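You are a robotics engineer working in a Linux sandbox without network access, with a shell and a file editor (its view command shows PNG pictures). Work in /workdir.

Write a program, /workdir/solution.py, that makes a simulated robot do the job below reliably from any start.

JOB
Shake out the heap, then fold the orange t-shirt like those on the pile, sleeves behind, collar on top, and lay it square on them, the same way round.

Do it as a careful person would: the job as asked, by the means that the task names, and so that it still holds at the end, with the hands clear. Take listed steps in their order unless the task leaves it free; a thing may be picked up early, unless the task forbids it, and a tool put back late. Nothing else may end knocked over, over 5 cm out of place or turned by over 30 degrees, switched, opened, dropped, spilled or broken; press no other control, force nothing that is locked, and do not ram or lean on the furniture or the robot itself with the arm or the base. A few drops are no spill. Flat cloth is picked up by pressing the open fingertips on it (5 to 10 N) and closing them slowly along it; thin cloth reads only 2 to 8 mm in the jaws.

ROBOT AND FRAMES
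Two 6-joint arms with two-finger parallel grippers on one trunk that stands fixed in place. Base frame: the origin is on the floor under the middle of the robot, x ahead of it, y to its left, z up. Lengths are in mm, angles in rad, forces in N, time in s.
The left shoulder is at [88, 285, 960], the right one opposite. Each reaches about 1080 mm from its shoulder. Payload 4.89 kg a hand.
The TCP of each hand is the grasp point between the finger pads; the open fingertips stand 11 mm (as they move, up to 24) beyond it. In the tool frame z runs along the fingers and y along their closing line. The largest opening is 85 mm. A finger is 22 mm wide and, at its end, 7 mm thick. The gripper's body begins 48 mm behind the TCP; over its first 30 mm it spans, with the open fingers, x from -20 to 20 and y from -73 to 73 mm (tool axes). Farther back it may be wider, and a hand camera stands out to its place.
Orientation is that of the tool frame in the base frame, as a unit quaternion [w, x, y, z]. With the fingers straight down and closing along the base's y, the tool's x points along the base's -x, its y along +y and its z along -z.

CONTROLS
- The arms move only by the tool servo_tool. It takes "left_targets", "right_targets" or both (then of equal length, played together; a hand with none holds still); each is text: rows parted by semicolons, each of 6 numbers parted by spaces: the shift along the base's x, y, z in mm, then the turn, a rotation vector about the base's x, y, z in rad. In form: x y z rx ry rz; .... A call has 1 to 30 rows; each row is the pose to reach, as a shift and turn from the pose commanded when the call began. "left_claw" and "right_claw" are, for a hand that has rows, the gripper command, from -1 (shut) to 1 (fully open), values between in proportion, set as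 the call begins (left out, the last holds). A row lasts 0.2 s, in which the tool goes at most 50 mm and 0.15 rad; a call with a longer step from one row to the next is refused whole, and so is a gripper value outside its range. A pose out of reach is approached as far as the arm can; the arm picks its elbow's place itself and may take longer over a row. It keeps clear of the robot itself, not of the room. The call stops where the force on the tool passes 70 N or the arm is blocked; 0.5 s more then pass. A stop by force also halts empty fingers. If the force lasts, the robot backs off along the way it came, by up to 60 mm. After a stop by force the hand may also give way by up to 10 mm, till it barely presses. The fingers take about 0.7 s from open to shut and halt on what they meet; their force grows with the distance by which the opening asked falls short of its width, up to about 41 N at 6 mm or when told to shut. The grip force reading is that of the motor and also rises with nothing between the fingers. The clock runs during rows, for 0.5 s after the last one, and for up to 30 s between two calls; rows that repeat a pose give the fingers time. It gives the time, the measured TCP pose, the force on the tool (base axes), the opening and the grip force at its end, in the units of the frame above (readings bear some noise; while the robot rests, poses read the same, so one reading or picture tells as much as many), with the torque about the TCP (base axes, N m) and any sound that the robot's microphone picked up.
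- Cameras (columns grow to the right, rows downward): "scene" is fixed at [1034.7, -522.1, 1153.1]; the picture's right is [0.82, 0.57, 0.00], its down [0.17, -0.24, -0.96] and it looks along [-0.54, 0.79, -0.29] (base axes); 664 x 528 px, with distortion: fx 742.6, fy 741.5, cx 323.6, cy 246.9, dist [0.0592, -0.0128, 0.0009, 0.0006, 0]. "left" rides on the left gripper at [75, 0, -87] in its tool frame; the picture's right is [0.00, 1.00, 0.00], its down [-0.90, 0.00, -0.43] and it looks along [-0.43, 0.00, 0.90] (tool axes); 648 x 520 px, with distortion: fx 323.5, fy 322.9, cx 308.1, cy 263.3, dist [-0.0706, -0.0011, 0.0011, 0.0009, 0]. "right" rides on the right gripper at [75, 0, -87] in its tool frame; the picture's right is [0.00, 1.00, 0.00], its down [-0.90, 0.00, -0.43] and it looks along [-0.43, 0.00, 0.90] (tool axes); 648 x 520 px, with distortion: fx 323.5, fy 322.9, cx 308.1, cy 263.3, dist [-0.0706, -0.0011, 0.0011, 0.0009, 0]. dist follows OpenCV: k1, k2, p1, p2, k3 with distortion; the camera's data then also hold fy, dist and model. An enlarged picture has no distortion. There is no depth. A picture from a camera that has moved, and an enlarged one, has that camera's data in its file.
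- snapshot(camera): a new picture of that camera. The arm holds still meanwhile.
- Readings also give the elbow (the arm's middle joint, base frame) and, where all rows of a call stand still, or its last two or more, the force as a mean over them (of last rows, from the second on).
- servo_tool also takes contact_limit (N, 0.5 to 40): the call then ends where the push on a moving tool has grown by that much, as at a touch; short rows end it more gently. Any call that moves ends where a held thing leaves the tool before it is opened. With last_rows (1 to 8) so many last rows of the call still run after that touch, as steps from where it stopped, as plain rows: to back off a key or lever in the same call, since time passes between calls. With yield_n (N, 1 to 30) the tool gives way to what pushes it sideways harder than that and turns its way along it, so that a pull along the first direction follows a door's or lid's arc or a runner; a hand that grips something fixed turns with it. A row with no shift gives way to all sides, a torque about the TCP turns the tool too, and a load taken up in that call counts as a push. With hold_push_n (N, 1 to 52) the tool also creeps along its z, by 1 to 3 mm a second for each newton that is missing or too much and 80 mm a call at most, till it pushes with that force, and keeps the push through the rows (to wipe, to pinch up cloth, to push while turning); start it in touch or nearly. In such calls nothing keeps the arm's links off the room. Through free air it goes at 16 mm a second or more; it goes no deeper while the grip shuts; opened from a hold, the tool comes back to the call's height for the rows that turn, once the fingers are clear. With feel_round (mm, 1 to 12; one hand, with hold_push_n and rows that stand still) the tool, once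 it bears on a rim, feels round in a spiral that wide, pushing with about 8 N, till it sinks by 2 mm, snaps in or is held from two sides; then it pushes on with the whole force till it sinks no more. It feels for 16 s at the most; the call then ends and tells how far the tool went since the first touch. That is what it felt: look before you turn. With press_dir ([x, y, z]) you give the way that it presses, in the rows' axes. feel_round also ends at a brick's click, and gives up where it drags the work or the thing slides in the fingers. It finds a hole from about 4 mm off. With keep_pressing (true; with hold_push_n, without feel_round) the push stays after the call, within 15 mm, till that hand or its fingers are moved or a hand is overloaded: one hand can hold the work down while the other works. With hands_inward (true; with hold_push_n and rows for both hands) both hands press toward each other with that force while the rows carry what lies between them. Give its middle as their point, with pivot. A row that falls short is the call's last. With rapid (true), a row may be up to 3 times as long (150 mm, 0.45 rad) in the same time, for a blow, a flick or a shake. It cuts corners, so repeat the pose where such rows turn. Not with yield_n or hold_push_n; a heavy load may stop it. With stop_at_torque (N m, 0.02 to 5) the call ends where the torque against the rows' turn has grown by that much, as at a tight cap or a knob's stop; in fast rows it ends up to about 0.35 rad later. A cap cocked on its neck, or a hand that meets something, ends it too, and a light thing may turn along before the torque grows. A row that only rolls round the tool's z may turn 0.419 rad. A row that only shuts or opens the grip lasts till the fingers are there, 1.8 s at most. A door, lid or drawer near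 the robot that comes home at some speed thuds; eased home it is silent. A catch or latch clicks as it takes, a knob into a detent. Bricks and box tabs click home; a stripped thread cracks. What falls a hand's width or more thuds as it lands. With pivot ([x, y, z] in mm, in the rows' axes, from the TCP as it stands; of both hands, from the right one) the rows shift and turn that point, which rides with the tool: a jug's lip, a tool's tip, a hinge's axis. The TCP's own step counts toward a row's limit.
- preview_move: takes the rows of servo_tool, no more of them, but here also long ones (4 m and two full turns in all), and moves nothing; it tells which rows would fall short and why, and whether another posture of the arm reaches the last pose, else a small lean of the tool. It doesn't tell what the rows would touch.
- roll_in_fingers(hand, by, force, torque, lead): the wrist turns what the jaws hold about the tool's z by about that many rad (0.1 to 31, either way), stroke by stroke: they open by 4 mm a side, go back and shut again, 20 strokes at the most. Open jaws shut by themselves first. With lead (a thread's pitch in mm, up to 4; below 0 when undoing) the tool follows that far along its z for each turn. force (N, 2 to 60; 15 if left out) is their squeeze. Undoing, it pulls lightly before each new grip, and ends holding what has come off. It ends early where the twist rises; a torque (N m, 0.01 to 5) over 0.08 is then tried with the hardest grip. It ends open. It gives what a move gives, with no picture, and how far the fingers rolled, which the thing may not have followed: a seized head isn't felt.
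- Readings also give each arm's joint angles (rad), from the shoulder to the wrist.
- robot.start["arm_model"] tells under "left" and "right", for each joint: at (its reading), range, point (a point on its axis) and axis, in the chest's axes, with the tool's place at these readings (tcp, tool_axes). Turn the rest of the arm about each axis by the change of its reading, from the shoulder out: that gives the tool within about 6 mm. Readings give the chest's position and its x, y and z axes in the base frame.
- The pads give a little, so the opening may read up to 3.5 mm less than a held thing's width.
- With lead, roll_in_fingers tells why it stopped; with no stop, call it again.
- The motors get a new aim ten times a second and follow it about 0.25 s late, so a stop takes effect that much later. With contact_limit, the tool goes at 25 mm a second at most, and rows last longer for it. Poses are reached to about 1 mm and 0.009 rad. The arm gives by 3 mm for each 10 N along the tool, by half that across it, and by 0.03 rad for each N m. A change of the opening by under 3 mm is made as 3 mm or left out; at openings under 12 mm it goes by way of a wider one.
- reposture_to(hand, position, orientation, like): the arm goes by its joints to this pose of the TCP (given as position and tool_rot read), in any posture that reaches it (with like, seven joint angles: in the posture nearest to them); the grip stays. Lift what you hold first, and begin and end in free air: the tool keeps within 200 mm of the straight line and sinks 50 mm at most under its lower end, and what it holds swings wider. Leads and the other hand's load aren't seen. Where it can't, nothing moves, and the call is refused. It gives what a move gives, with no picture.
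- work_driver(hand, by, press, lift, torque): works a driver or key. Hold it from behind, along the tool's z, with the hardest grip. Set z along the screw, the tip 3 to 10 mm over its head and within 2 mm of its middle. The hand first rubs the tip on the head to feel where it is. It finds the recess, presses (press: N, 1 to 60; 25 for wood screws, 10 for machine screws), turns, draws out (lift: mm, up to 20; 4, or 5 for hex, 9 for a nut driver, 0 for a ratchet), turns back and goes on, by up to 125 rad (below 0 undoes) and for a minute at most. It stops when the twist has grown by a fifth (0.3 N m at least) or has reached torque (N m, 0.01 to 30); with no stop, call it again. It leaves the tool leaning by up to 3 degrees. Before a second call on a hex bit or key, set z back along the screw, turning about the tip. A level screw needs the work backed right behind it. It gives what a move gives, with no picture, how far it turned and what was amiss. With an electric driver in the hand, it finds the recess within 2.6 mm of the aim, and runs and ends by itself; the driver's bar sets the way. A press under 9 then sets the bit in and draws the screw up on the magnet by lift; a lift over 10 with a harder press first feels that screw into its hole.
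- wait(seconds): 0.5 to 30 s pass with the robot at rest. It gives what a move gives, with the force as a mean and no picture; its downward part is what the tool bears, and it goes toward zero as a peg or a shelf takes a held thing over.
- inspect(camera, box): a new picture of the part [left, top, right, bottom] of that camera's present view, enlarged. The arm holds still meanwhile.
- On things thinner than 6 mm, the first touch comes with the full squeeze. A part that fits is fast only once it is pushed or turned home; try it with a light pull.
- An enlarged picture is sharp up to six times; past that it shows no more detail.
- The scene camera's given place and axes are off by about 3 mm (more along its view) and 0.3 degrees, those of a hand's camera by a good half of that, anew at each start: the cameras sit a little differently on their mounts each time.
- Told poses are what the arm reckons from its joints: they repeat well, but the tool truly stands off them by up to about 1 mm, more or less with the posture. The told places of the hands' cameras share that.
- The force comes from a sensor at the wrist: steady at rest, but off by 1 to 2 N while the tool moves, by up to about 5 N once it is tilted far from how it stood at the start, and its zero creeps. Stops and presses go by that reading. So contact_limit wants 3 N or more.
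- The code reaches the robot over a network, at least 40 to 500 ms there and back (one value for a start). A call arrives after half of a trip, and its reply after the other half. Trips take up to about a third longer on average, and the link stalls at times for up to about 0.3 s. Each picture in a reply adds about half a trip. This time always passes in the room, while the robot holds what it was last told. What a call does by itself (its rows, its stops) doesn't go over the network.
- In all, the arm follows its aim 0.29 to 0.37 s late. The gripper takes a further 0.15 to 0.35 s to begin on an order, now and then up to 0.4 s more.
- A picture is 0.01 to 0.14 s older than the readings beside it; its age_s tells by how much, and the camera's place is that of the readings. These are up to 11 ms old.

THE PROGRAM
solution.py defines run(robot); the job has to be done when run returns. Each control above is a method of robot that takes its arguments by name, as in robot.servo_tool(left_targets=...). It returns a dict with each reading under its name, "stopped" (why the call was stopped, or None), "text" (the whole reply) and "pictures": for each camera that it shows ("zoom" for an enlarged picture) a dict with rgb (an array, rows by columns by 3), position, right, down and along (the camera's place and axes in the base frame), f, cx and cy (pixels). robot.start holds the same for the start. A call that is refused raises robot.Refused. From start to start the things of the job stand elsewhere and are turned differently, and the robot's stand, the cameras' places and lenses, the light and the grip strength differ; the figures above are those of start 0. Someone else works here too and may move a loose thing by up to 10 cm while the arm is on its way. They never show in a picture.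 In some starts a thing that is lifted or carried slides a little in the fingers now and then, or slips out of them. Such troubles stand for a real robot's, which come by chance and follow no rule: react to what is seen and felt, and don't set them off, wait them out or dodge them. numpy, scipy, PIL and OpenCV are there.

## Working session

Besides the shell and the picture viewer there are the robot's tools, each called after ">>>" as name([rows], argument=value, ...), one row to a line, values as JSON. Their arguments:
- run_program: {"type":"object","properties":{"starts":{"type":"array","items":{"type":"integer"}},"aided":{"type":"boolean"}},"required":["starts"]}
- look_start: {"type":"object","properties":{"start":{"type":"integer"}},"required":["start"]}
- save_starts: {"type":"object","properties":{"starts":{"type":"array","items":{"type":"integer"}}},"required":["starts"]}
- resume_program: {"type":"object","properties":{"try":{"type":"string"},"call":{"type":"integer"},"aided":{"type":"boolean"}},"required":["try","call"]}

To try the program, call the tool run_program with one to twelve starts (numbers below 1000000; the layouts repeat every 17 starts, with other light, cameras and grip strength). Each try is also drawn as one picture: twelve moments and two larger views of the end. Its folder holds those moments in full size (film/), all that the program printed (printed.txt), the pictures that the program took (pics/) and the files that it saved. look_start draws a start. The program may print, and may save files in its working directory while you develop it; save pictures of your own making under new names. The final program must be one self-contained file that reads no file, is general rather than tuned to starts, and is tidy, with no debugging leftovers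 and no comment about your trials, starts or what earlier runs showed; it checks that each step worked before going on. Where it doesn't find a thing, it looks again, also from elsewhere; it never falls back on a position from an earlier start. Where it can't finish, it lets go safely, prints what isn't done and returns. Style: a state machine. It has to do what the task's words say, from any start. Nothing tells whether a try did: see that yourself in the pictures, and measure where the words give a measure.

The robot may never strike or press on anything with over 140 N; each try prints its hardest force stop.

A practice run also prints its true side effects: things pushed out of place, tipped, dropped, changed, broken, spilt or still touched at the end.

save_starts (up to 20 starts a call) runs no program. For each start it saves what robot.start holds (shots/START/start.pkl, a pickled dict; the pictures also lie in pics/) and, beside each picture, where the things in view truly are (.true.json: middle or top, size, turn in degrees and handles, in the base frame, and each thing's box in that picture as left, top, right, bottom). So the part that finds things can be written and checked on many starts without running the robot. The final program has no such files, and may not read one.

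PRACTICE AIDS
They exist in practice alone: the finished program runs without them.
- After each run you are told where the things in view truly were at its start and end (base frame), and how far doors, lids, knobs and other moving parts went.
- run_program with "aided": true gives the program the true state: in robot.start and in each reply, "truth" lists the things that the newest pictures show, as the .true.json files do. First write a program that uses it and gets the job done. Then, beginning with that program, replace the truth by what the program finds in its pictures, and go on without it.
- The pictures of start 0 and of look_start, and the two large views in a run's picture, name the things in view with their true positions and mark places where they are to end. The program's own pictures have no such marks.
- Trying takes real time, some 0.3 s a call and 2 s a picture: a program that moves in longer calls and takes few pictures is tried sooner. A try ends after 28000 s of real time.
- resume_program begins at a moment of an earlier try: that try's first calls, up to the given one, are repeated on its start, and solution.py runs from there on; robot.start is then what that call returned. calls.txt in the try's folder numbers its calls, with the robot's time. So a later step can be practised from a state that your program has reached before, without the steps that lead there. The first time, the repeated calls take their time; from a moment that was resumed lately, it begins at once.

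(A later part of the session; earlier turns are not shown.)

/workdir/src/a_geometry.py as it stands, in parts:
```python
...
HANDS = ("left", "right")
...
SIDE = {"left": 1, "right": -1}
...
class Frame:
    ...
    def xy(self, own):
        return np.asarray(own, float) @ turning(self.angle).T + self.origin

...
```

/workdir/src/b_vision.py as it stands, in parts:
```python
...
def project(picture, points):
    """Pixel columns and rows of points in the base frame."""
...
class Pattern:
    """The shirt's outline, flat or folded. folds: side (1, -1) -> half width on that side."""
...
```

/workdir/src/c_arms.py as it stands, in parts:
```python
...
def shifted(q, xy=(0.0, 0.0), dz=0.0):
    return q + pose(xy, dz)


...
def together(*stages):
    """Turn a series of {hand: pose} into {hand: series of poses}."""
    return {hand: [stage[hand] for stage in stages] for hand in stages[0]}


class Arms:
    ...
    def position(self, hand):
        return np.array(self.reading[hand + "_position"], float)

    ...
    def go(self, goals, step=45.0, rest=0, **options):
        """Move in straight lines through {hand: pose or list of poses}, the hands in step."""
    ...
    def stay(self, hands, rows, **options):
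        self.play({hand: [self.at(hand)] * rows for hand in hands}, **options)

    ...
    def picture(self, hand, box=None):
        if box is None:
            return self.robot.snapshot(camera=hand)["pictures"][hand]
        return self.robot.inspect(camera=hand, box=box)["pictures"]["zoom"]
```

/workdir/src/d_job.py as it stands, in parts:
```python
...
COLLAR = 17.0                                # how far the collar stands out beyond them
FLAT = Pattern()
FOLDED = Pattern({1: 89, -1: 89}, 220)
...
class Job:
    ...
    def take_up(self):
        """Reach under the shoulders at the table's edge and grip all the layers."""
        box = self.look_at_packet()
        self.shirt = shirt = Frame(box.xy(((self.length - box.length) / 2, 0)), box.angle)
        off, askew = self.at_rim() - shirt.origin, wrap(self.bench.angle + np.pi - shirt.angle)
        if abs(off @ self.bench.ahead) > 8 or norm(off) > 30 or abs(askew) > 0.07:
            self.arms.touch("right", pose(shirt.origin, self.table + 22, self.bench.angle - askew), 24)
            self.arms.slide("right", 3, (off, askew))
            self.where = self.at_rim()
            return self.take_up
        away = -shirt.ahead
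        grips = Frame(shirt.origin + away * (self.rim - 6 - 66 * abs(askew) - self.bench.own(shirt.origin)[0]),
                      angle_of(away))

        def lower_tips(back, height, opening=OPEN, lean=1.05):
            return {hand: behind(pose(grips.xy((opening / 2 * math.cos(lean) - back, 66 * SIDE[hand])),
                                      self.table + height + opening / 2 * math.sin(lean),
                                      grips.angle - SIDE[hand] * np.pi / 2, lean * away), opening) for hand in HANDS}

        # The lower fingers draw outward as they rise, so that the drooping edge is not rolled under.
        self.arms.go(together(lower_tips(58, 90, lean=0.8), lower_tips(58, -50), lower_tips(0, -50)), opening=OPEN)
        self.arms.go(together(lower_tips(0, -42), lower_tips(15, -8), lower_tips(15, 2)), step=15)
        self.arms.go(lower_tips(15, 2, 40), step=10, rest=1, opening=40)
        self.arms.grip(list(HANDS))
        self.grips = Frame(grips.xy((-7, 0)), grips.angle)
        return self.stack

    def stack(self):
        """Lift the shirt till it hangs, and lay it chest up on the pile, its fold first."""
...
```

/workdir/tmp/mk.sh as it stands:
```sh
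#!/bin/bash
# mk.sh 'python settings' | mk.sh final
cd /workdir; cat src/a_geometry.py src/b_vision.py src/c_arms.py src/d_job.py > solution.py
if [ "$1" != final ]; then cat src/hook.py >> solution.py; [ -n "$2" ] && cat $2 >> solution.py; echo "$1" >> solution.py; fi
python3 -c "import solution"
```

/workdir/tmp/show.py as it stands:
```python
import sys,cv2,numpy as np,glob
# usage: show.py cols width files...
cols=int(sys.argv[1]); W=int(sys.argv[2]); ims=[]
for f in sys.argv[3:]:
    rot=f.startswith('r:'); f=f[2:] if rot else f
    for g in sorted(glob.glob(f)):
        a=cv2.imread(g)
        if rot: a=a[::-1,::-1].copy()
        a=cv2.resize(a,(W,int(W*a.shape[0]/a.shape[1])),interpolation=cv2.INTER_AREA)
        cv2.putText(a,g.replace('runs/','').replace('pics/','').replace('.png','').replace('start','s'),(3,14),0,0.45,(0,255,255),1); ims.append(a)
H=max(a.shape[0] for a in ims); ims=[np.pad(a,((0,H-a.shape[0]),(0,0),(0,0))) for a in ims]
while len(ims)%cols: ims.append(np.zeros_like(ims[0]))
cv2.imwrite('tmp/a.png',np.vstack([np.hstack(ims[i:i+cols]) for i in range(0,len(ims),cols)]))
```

View /workdir/tmp/a.png

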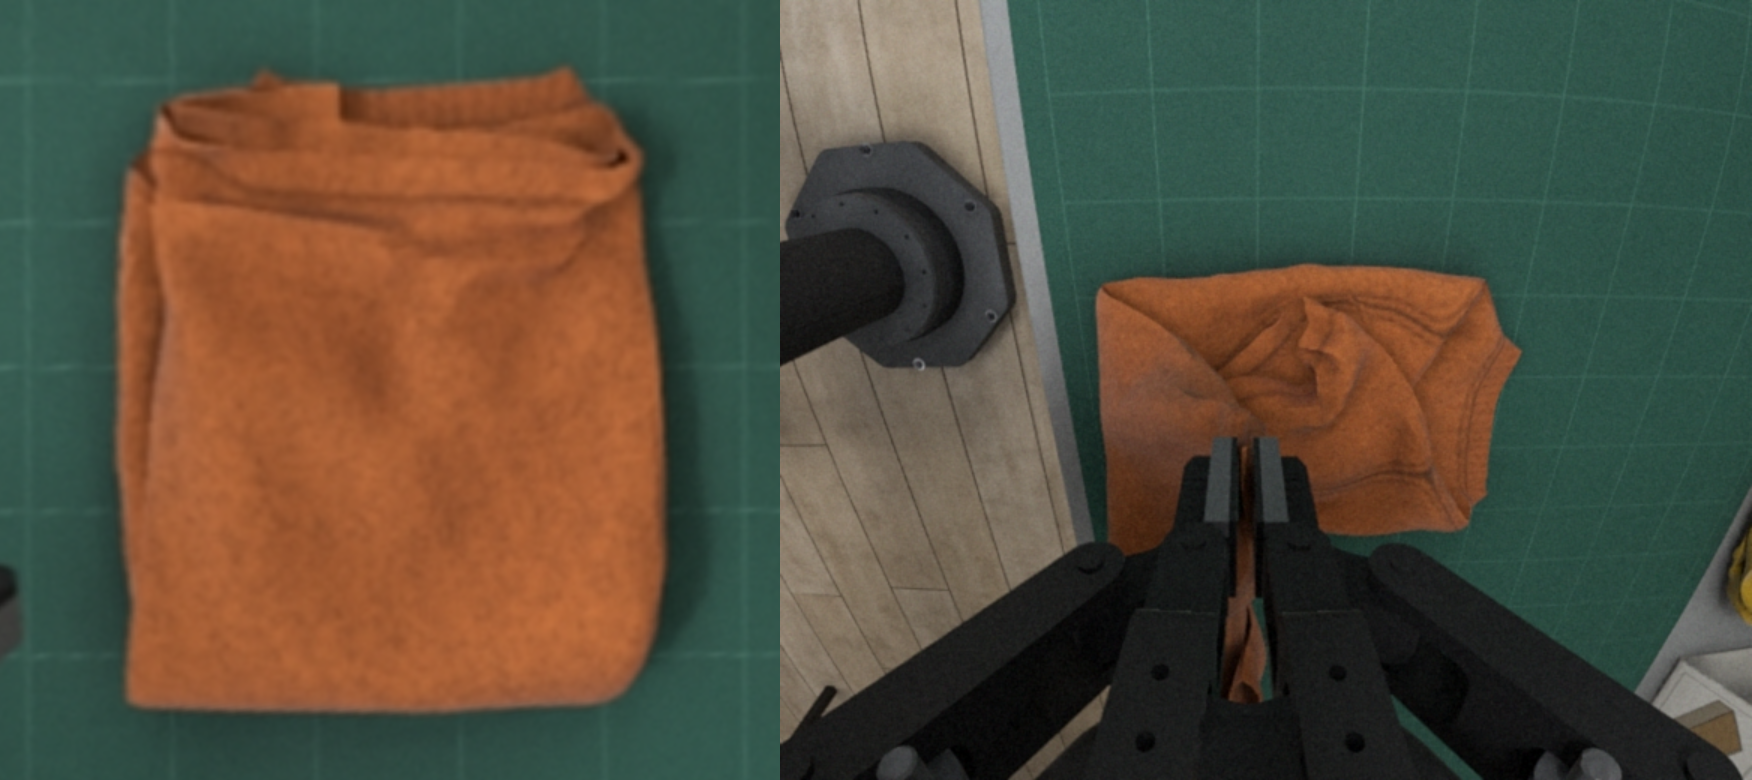

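```bash
cd /workdir; cat tmp/ex3.py; for d in runs/029_start* runs/032_start*; do echo -n "$d "; grep -B1 '== stack' $d/log.txt | grep -o 'w[0-9.]*' | tr '\n' ' '; grep -B6 '== stack' $d/log.txt | grep box | tr '\n' ' '; grep 'print at' $d/log.txt | head -1 | cut -c1-30; echo; done | grep w
```

```text
def zoom(job, p, name, r=55):
    pic0=SCENE[0] or job.arms.picture('scene'); SCENE[0]=pic0
    u,v=project(pic0,np.array(p,float)); u=int(np.clip(u,r,663-r)); v=int(np.clip(v,r,527-r))
    z=job.arms.picture('scene',[u-r,v-int(r*.8),u+r,v+int(r*.8)]); cv2.imwrite('z%03d_%s.png'%(_N[0],name),z['rgb'][:,:,::-1])
SCENE=[None]
def EXTRA(job,state):
    arms=job.arms
    while job.take_up()==job.take_up: pass
    zoom(job,np.r_[job.grips.origin,750],'grip',70)
    lg=arms.let_go; go=arms.go
    def g(*a,**k):
        r=go(*a,**k)
        if arms.holding and arms.position('left')[2]>950: zoom(job,(arms.position('left')+arms.position('right'))/2-[0,0,30],'hang',100)
        return r
    arms.go=g
    def let_go(hands,opening=40,sweep=(0,0),rise=0):
        at=np.r_[job.pile.xy((70,0)),800]
        zoom(job,at,'laid',100); arms.holding=[]
        REL(job,at)
        arms.go({h:shifted(arms.at(h),dz=70) for h in HANDS}); zoom(job,at,'free',100)
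    arms.let_go=let_go
    job.stack(); arms.go=go; arms.let_go=lg
    return job.check_stack
def rel0(job,at):
    arms=job.arms
    arms.stay(HANDS,3,opening=26); zoom(job,at,'open',100)
    for k in range(2):
        arms.go({h:shifted(arms.at(h),26*job.pile.ahead,1) for h in HANDS},step=30); zoom(job,at,'sweep',100)
runs/029_start34 w8.2 w7.0    box [633, -111] [208, 182] a-179.2 out4 PRINT print at -57.06635393036
runs/029_start36 w8.1 w8.1    box [639, -91] [208, 192] a-178.7 out3 PRINT print at -49.26382007403
runs/029_start38 w6.7 w6.7    box [649, -92] [203, 183] a-179.7 out3 PRINT print at -46.15367469197
runs/029_start42 w6.4 w6.8    box [654, -136] [204, 188] a179.9 out2 PRINT print at -48.25112863129
runs/029_start43 w6.2 w3.5    box [650, -91] [206, 182] a179.0 out4 PRINT print at -51.10369630017
runs/029_start46 w7.5 w8.1    box [638, -119] [203, 187] a-176.8 out4 PRINT print at -53.65444894557
runs/032_start35 w7.9 w7.9    box [636, -90] [207, 178] a179.6 out3 PRINT print at -32.68774031754
runs/032_start39 w8.1 w5.6    box [627, -91] [199, 176] a-179.4 out2 PRINT print at -56.09741848537
runs/032_start41 w5.2 w6.3    box [694, -97] [202, 179] a-176.7 out2 PRINT print at -52.28359205614
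runs/032_start44 w6.4 w6.4    box [690, -93] [204, 176] a178.6 out4 PRINT print at -54.64554626215
runs/032_start45 w6.5 w6.8    box [644, -95] [204, 182] a-179.8 out2 PRINT print at -42.09153099305
runs/032_start48 w7.6 w7.2    box [635, -95] [201, 182] a-178.8 out3 PRINT print at -47.25849813346
runs/032_start50 w6.4 w7.2    box [643, -94] [201, 180] a179.7 out2 PRINT print at -52.72692453448
```

```bash
cd /workdir; cat > tmp/ex4.py <<'E'
def zoom(job, p, name, r=55):
    pic0=SCENE[0] or job.arms.picture('scene'); SCENE[0]=pic0
    u,v=project(pic0,np.array(p,float)); u=int(np.clip(u,r,663-r)); v=int(np.clip(v,r,527-r))
    z=job.arms.picture('scene',[u-r,v-int(r*.8),u+r,v+int(r*.8)]); cv2.imwrite('z%03d_%s.png'%(_N[0],name),z['rgb'][:,:,::-1])
SCENE=[None]
def EXTRA(job,state):
    arms=job.arms; go=arms.go; grip=arms.grip
    def g(*a,**k):
        r=go(*a,**k); p=arms.position('right')
        if p[2]<800 and not arms.holding and arms.at('right')[4]>0.8: zoom(job,p+[25,0,-15],'scoop',55)
        elif arms.holding and p[2]>950: zoom(job,(arms.position('left')+p)/2-[0,0,90],'hang',130)
        return r
    arms.go=g
    while job.take_up()==job.take_up: pass
    zoom(job,arms.position('right')+[25,0,-15],'grip',55)
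    lg=arms.let_go
    def let_go(hands,opening=40,sweep=(0,0),rise=0):
        at=np.r_[job.pile.xy((30,0)),800]
        zoom(job,at,'laid',100); arms.holding=[]
        arms.stay(HANDS,3,opening=26); zoom(job,at,'open',100)
        for k in range(2):
            arms.go({h:shifted(arms.at(h),26*job.pile.ahead,1) for h in HANDS},step=30); zoom(job,at,'sweep',100)
        arms.go({h:shifted(arms.at(h),dz=70) for h in HANDS}); zoom(job,at,'free',100)
    arms.let_go=let_go
    job.stack(); arms.go=go; arms.let_go=lg
    return job.check_stack
E
tmp/mk.sh "STOP={'recover':0,'return_stack':0}; RESUME='/workdir/runs/032_start35/state_119_take_up.pkl'" tmp/ex4.py
```

```text
(no output)
```

>>> resume_program(try="032_start35", call=119)

```text
start 35: the program ran to its end; ended at 357 s after 29 calls; force stops 0; side effects: merch pile was pushed out of place; picture: runs/033_start35/film.png
truly, at the start (base frame, mm): orange t-shirt middle [843.0, 281.0, 762.0], its own corners (two of the hem, then the upper outer ends) [[769.0, 310.0, 731.0], [838.0, 287.0, 731.0], [847.0, 171.0, 731.0], [825.0, 374.0, 731.0]], the middle of its top edge [909.0, 225.0, 735.0], 20% lying open; folded orange t-shirt middle [843.0, 563.0, 761.0], turned -90.0 degrees; folded orange t-shirt middle [853.0, 554.0, 740.0], turned -92.0 degrees
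truly, at the end (base frame, mm): orange t-shirt middle [778.0, 170.0, 783.0], its own corners (two of the hem, then the upper outer ends) [[880.0, 199.0, 781.0], [878.0, 154.0, 773.0], [775.0, 196.0, 783.0], [795.0, 150.0, 787.0]], the middle of its top edge [851.0, 163.0, 794.0], 25% lying open; folded orange t-shirt middle [748.0, 164.0, 761.0], turned -88.0 degrees; folded orange t-shirt middle [759.0, 157.0, 740.0], turned -91.0 degrees
truly, parts that move: kit box right lid wing turns from 90 (shut) to 0 (open) degrees: 0 at the start, 0 to 0 on the way, 0 at the end; kit box right back ear turns from 90 (shut) to 0 (open) degrees: 0 at the start, 0 to 0 on the way, 0 at the end; kit box right side turns from 90 (shut) to 0 (open) degrees: 0 at the start, 0 to 0 on the way, 0 at the end
```

```bash
cd /workdir; d=$(ls -d runs/* | tail -1); echo $d; tail -22 $d/log.txt | cut -c1-150; python3 tmp/show.py 4 480 "$d/z*.png" "$d/v*check*.png"
```

```text
runs/033_start35
120 r852 t316  L[564, 380, 950] y0.00 l0.00 F[0, 0, 0] w85.3 R[626, -41, 1052] y1.57 l0.27 F[0, 0, 1] w85.0
   box [636, -91] [207, 178] a179.7 out3
122 r860 t321  L[584, -25, 722] y-1.58 l1.05 F[-1, -1, 0] w85.3 R[584, -157, 723] y1.56 l1.05 F[0, 0, 2] w85.0
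125 r877 t324  L[569, -24, 774] y-1.57 l1.05 F[0, -1, 0] w85.3 R[568, -156, 774] y1.57 l1.05 F[2, -1, 1] w85.0
127 r888 t326  L[547, -24, 760] y-1.58 l1.05 F[0, -1, 0] w40.0 R[547, -156, 761] y1.56 l1.05 F[2, 0, 3] w40.3
129 r905 t329  L[547, -24, 760] y-1.57 l1.05 F[0, 0, 1] w7.9 R[547, -156, 761] y1.57 l1.05 F[1, -1, 3] w7.9
131 r938 t334  L[709, -22, 1009] y-1.58 l0.00 F[0, 0, 0] w7.9 R[709, -159, 1008] y1.56 l0.00 F[0, 0, 0] w7.9
133 r954 t336 (left hand): the force on the tool changed by as much as was as L[710, -18, 1009] y-1.58 l0.00 F[0, -3, 0] w7.9 R[709, -165, 1010] y1.57
135 r976 t340  L[639, 234, 1008] y-1.53 l0.35 F[1, -1, 0] w7.9 R[645, 88, 1007] y1.61 l0.35 F[0, 2, 1] w7.9
137 r1003 t344  L[802, 240, 816] y-1.53 l0.01 F[0, -2, 3] w7.9 R[807, 95, 816] y1.60 l0.01 F[0, 2, 3] w7.9
139 r1022 t347  L[802, 240, 814] y-1.53 l0.01 F[0, 0, 0] w25.9 R[807, 95, 815] y1.60 l0.01 F[0, 0, 2] w25.9
141 r1034 t348  L[828, 242, 815] y-1.53 l0.01 F[0, 0, 0] w25.9 R[832, 96, 816] y1.61 l0.06 F[0, 0, 0] w25.9
143 r1047 t350  L[854, 242, 816] y-1.53 l0.01 F[0, 0, 0] w25.9 R[859, 96, 816] y1.60 l0.13 F[1, -1, 0] w25.9
145 r1060 t352  L[854, 242, 886] y-1.53 l0.01 F[1, 0, 0] w25.9 R[859, 97, 886] y1.61 l0.20 F[0, -1, 1] w25.9
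== check_stack (after call 146) table 730.1 top 770.9 {1: 86.63169156078715, -1: 92.01549674357702}
147 r1075 t356  L[746, 116, 1088] y-1.58 l0.26 F[0, 0, 0] w85.0 R[564, -380, 950] y0.00 l0.00 F[0, 0, 0] w85.3
   box [762, 170] [239, 184] a3.0 out5
PRINT print at -32.60505075630969 0.4216176606137312
== return_stack (after call 148) table 730.1 top 770.9 {1: 86.63169156078715, -1: 92.01549674357702}
stop at return_stack
```

View /workdir/tmp/a.png

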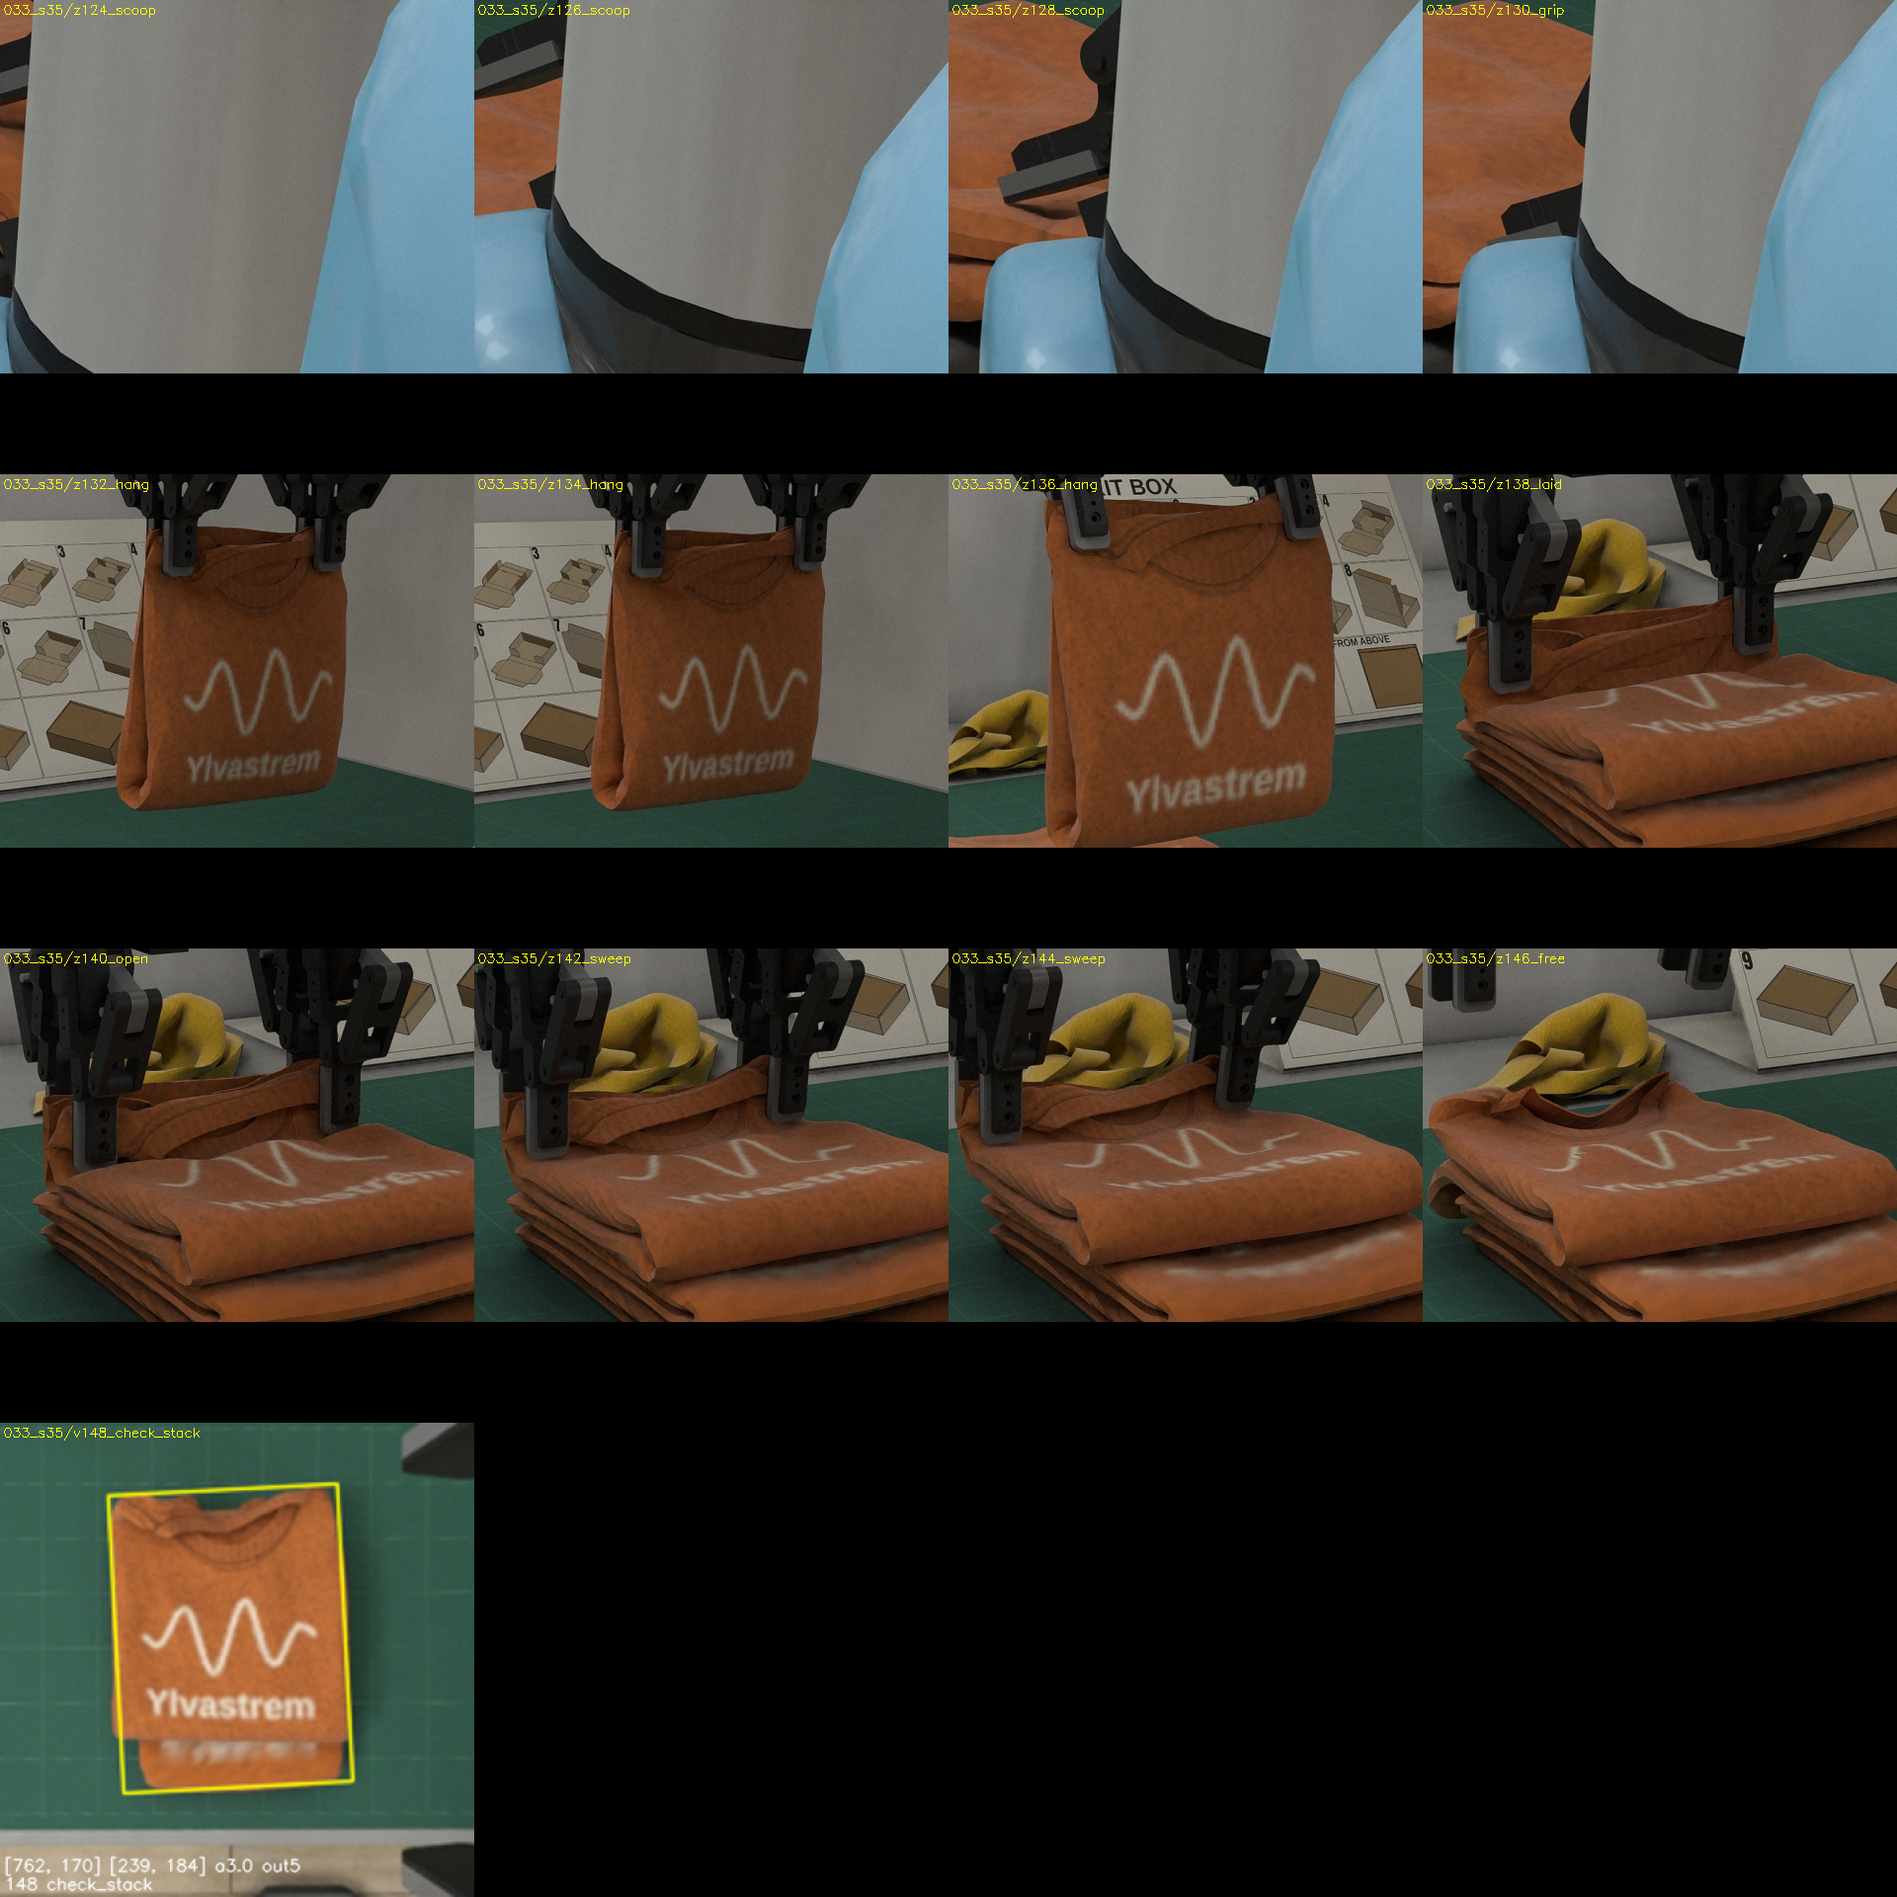

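```bash
cd /workdir; python3 - <<'E'
s=open('src/d_job.py').read()
s=s.replace("- back, 66 * SIDE[hand]))","- back, SPACING * SIDE[hand]))").replace("- 6 - 66 * abs(askew)","- 6 - SPACING * abs(askew)")
s=s.replace("FLAT = Pattern()","SPACING = 72.0                               # how far from its middle each hand grips the folded shirt\nFLAT = Pattern()")
open('src/d_job.py','w').write(s)
s=open('tmp/ex4.py').read()
s=s.replace("zoom(job,p+[25,0,-15],'scoop',55)","hand(job)").replace("    zoom(job,arms.position('right')+[25,0,-15],'grip',55)\n","    hand(job)\n")
s=s.replace("elif arms.holding and p[2]>950:","elif arms.holding and p[2]>950 and p[1]>0:")
s=s.replace("""        for k in range(2):
            arms.go({h:shifted(arms.at(h),26*job.pile.ahead,1) for h in HANDS},step=30); zoom(job,at,'sweep',100)
""","""        for d,z in SW:
            arms.go({h:shifted(arms.at(h),d*job.pile.ahead,z) for h in HANDS},step=30); zoom(job,at,'sweep',100)
""")
s+='''
def hand(job):
    z=job.arms.picture('right',[170,200,450,460]); cv2.imwrite('z%03d_hand.png'%_N[0],z['rgb'][:,:,::-1])
'''
open('tmp/ex4.py','w').write(s)
E
tmp/mk.sh "STOP={'recover':0,'return_stack':0}; SW=[(14,10),(36,0)]; RESUME='/workdir/runs/032_start35/state_119_take_up.pkl'" tmp/ex4.py
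```

```text
(no output)
```

>>> resume_program(try="032_start35", call=119)

```text
start 35: the program ran to its end; ended at 357 s after 27 calls; force stops 0; side effects: merch pile was pushed out of place; picture: runs/034_start35/film.png
truly, at the start (base frame, mm): orange t-shirt middle [843.0, 281.0, 762.0], its own corners (two of the hem, then the upper outer ends) [[769.0, 310.0, 731.0], [838.0, 287.0, 731.0], [847.0, 171.0, 731.0], [825.0, 374.0, 731.0]], the middle of its top edge [909.0, 225.0, 735.0], 20% lying open; folded orange t-shirt middle [843.0, 563.0, 761.0], turned -90.0 degrees; folded orange t-shirt middle [853.0, 554.0, 740.0], turned -92.0 degrees
truly, at the end (base frame, mm): orange t-shirt middle [752.0, 166.0, 784.0], its own corners (two of the hem, then the upper outer ends) [[849.0, 198.0, 785.0], [856.0, 152.0, 782.0], [745.0, 192.0, 783.0], [769.0, 148.0, 786.0]], the middle of its top edge [856.0, 168.0, 791.0], 27% lying open; folded orange t-shirt middle [748.0, 164.0, 761.0], turned -88.0 degrees; folded orange t-shirt middle [759.0, 157.0, 740.0], turned -91.0 degrees
truly, parts that move: kit box right back ear turns from 90 (shut) to 0 (open) degrees: 0 at the start, 0 to 0 on the way, 0 at the end; kit box right side turns from 90 (shut) to 0 (open) degrees: 0 at the start, 0 to 0 on the way, 0 at the end; kit box right lid wing turns from 90 (shut) to 0 (open) degrees: 0 at the start, 0 to 0 on the way, 0 at the end
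```

```bash
cd /workdir; d=$(ls -d runs/* | tail -1); echo $d; grep -e box -e PRINT -e 'w[5-9]\.' $d/log.txt | cut -c1-150; python3 tmp/show.py 4 420 "$d/z*.png" "$d/v*check*.png"
```

```text
runs/034_start35
   box [636, -91] [207, 178] a179.8 out3
128 r91 t329  L[548, -19, 760] y-1.58 l1.05 F[0, -1, 1] w7.6 R[548, -163, 761] y1.57 l1.05 F[1, 0, 2] w7.6
130 r123 t334  L[709, -16, 1009] y-1.58 l0.01 F[0, 0, -1] w7.6 R[709, -165, 1009] y1.56 l0.00 F[-1, 1, 0] w7.6
131 r132 t336 (left hand): the force on the tool changed by as much as was as L[709, -11, 1010] y-1.58 l0.01 F[0, -3, -1] w7.6 R[708, -171, 1009] y1.5
132 r149 t339  L[641, 240, 1007] y-1.54 l0.40 F[0, -1, 0] w7.6 R[646, 83, 1007] y1.61 l0.40 F[0, 2, 1] w7.6
135 r177 t344  L[801, 246, 815] y-1.53 l0.00 F[0, -2, 2] w7.6 R[807, 89, 815] y1.60 l0.01 F[0, 2, 3] w7.6
   box [752, 167] [218, 184] a2.7 out2
PRINT print at -48.59717414461305 -0.9299936573511166
```

View /workdir/tmp/a.png

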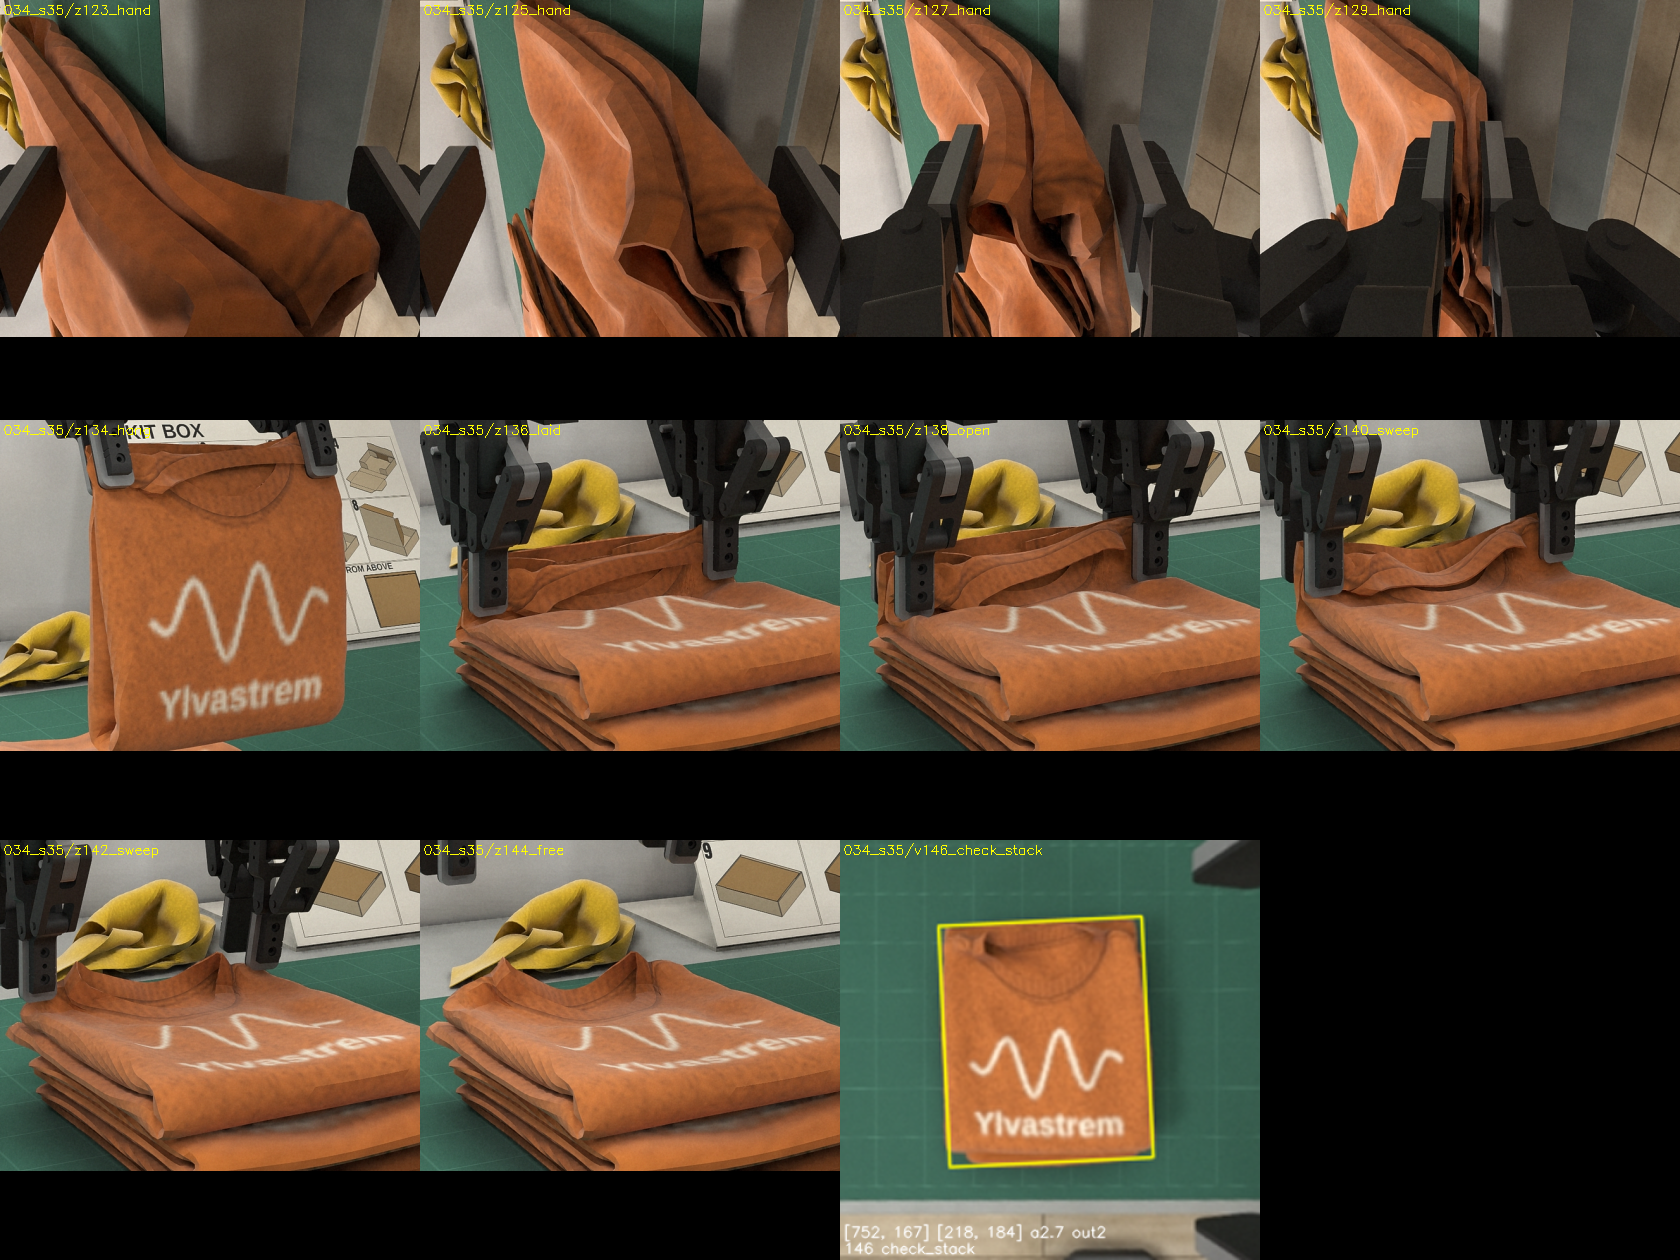

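```bash
cd /workdir; python3 - <<'E'
s=open('src/d_job.py').read()
s=s.replace("""together(lower_tips(0, -42), lower_tips(15, -8), lower_tips(15, 2))""","""together(lower_tips(0, -RISE0), lower_tips(BACK, -8), lower_tips(BACK, 2))""").replace("lower_tips(15, 2, 40)","lower_tips(BACK, 2, 40)").replace("grips.xy((-7, 0))","grips.xy((8 - BACK, 0))")
open('src/d_job.py','w').write(s)
E
tmp/mk.sh "STOP={'recover':0,'return_stack':0}; OVERHANG=34; BACK=9; RISE0=26; SW=[(14,10),(36,0)]; RESUME='/workdir/runs/032_start35/state_119_take_up.pkl'" tmp/ex4.py
```

```text
(no output)
```

>>> resume_program(try="032_start35", call=119)

```text
start 35: the program ran to its end; ended at 376 s after 34 calls; force stops 0; side effects: merch pile was pushed out of place; picture: runs/035_start35/film.png
truly, at the start (base frame, mm): orange t-shirt middle [843.0, 281.0, 762.0], its own corners (two of the hem, then the upper outer ends) [[769.0, 310.0, 731.0], [838.0, 287.0, 731.0], [847.0, 171.0, 731.0], [825.0, 374.0, 731.0]], the middle of its top edge [909.0, 225.0, 735.0], 20% lying open; folded orange t-shirt middle [843.0, 563.0, 761.0], turned -90.0 degrees; folded orange t-shirt middle [853.0, 554.0, 740.0], turned -92.0 degrees
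truly, at the end (base frame, mm): orange t-shirt middle [748.0, 164.0, 784.0], its own corners (two of the hem, then the upper outer ends) [[844.0, 198.0, 780.0], [851.0, 153.0, 781.0], [737.0, 190.0, 784.0], [762.0, 145.0, 787.0]], the middle of its top edge [856.0, 163.0, 780.0], 27% lying open; folded orange t-shirt middle [748.0, 164.0, 761.0], turned -88.0 degrees; folded orange t-shirt middle [759.0, 157.0, 740.0], turned -91.0 degrees
truly, parts that move: kit box right back ear turns from 90 (shut) to 0 (open) degrees: 0 at the start, 0 to 0 on the way, 0 at the end; kit box right side turns from 90 (shut) to 0 (open) degrees: 0 at the start, 0 to 0 on the way, 0 at the end; kit box right lid wing turns from 90 (shut) to 0 (open) degrees: 0 at the start, 0 to 0 on the way, 0 at the end
```

```bash
cd /workdir; d=$(ls -d runs/* | tail -1); echo $d; grep -e box -e PRINT -e 'w[3-9]\.' $d/log.txt | cut -c1-150; python3 tmp/show.py 4 400 "$d/z*.png" "$d/v*check*.png"
```

```text
runs/035_start35
   box [636, -90] [207, 178] a179.6 out3
   box [644, -91] [208, 178] a-179.7 out4
135 r97 t348  L[553, -20, 761] y-1.57 l1.05 F[0, -1, 1] w7.2 R[554, -163, 761] y1.58 l1.05 F[1, -1, 2] w6.8
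137 r124 t353  L[718, -16, 1012] y-1.56 l0.00 F[0, 0, -1] w7.2 R[718, -165, 1012] y1.58 l0.00 F[0, 1, 0] w6.8
138 r130 t354  L[717, -10, 1011] y-1.56 l0.00 F[0, -3, 0] w7.2 R[718, -172, 1012] y1.58 l0.01 F[0, 3, 1] w6.8
139 r145 t358  L[641, 242, 1010] y-1.54 l0.40 F[0, -1, 0] w7.2 R[647, 81, 1010] y1.62 l0.41 F[-1, 1, 2] w6.8
142 r187 t362  L[804, 248, 815] y-1.52 l0.00 F[0, -2, 2] w7.2 R[810, 87, 815] y1.60 l0.00 F[0, 2, 3] w6.8
   box [752, 166] [217, 185] a3.2 out2
PRINT print at -52.47152574862539 -2.072416010495999
```

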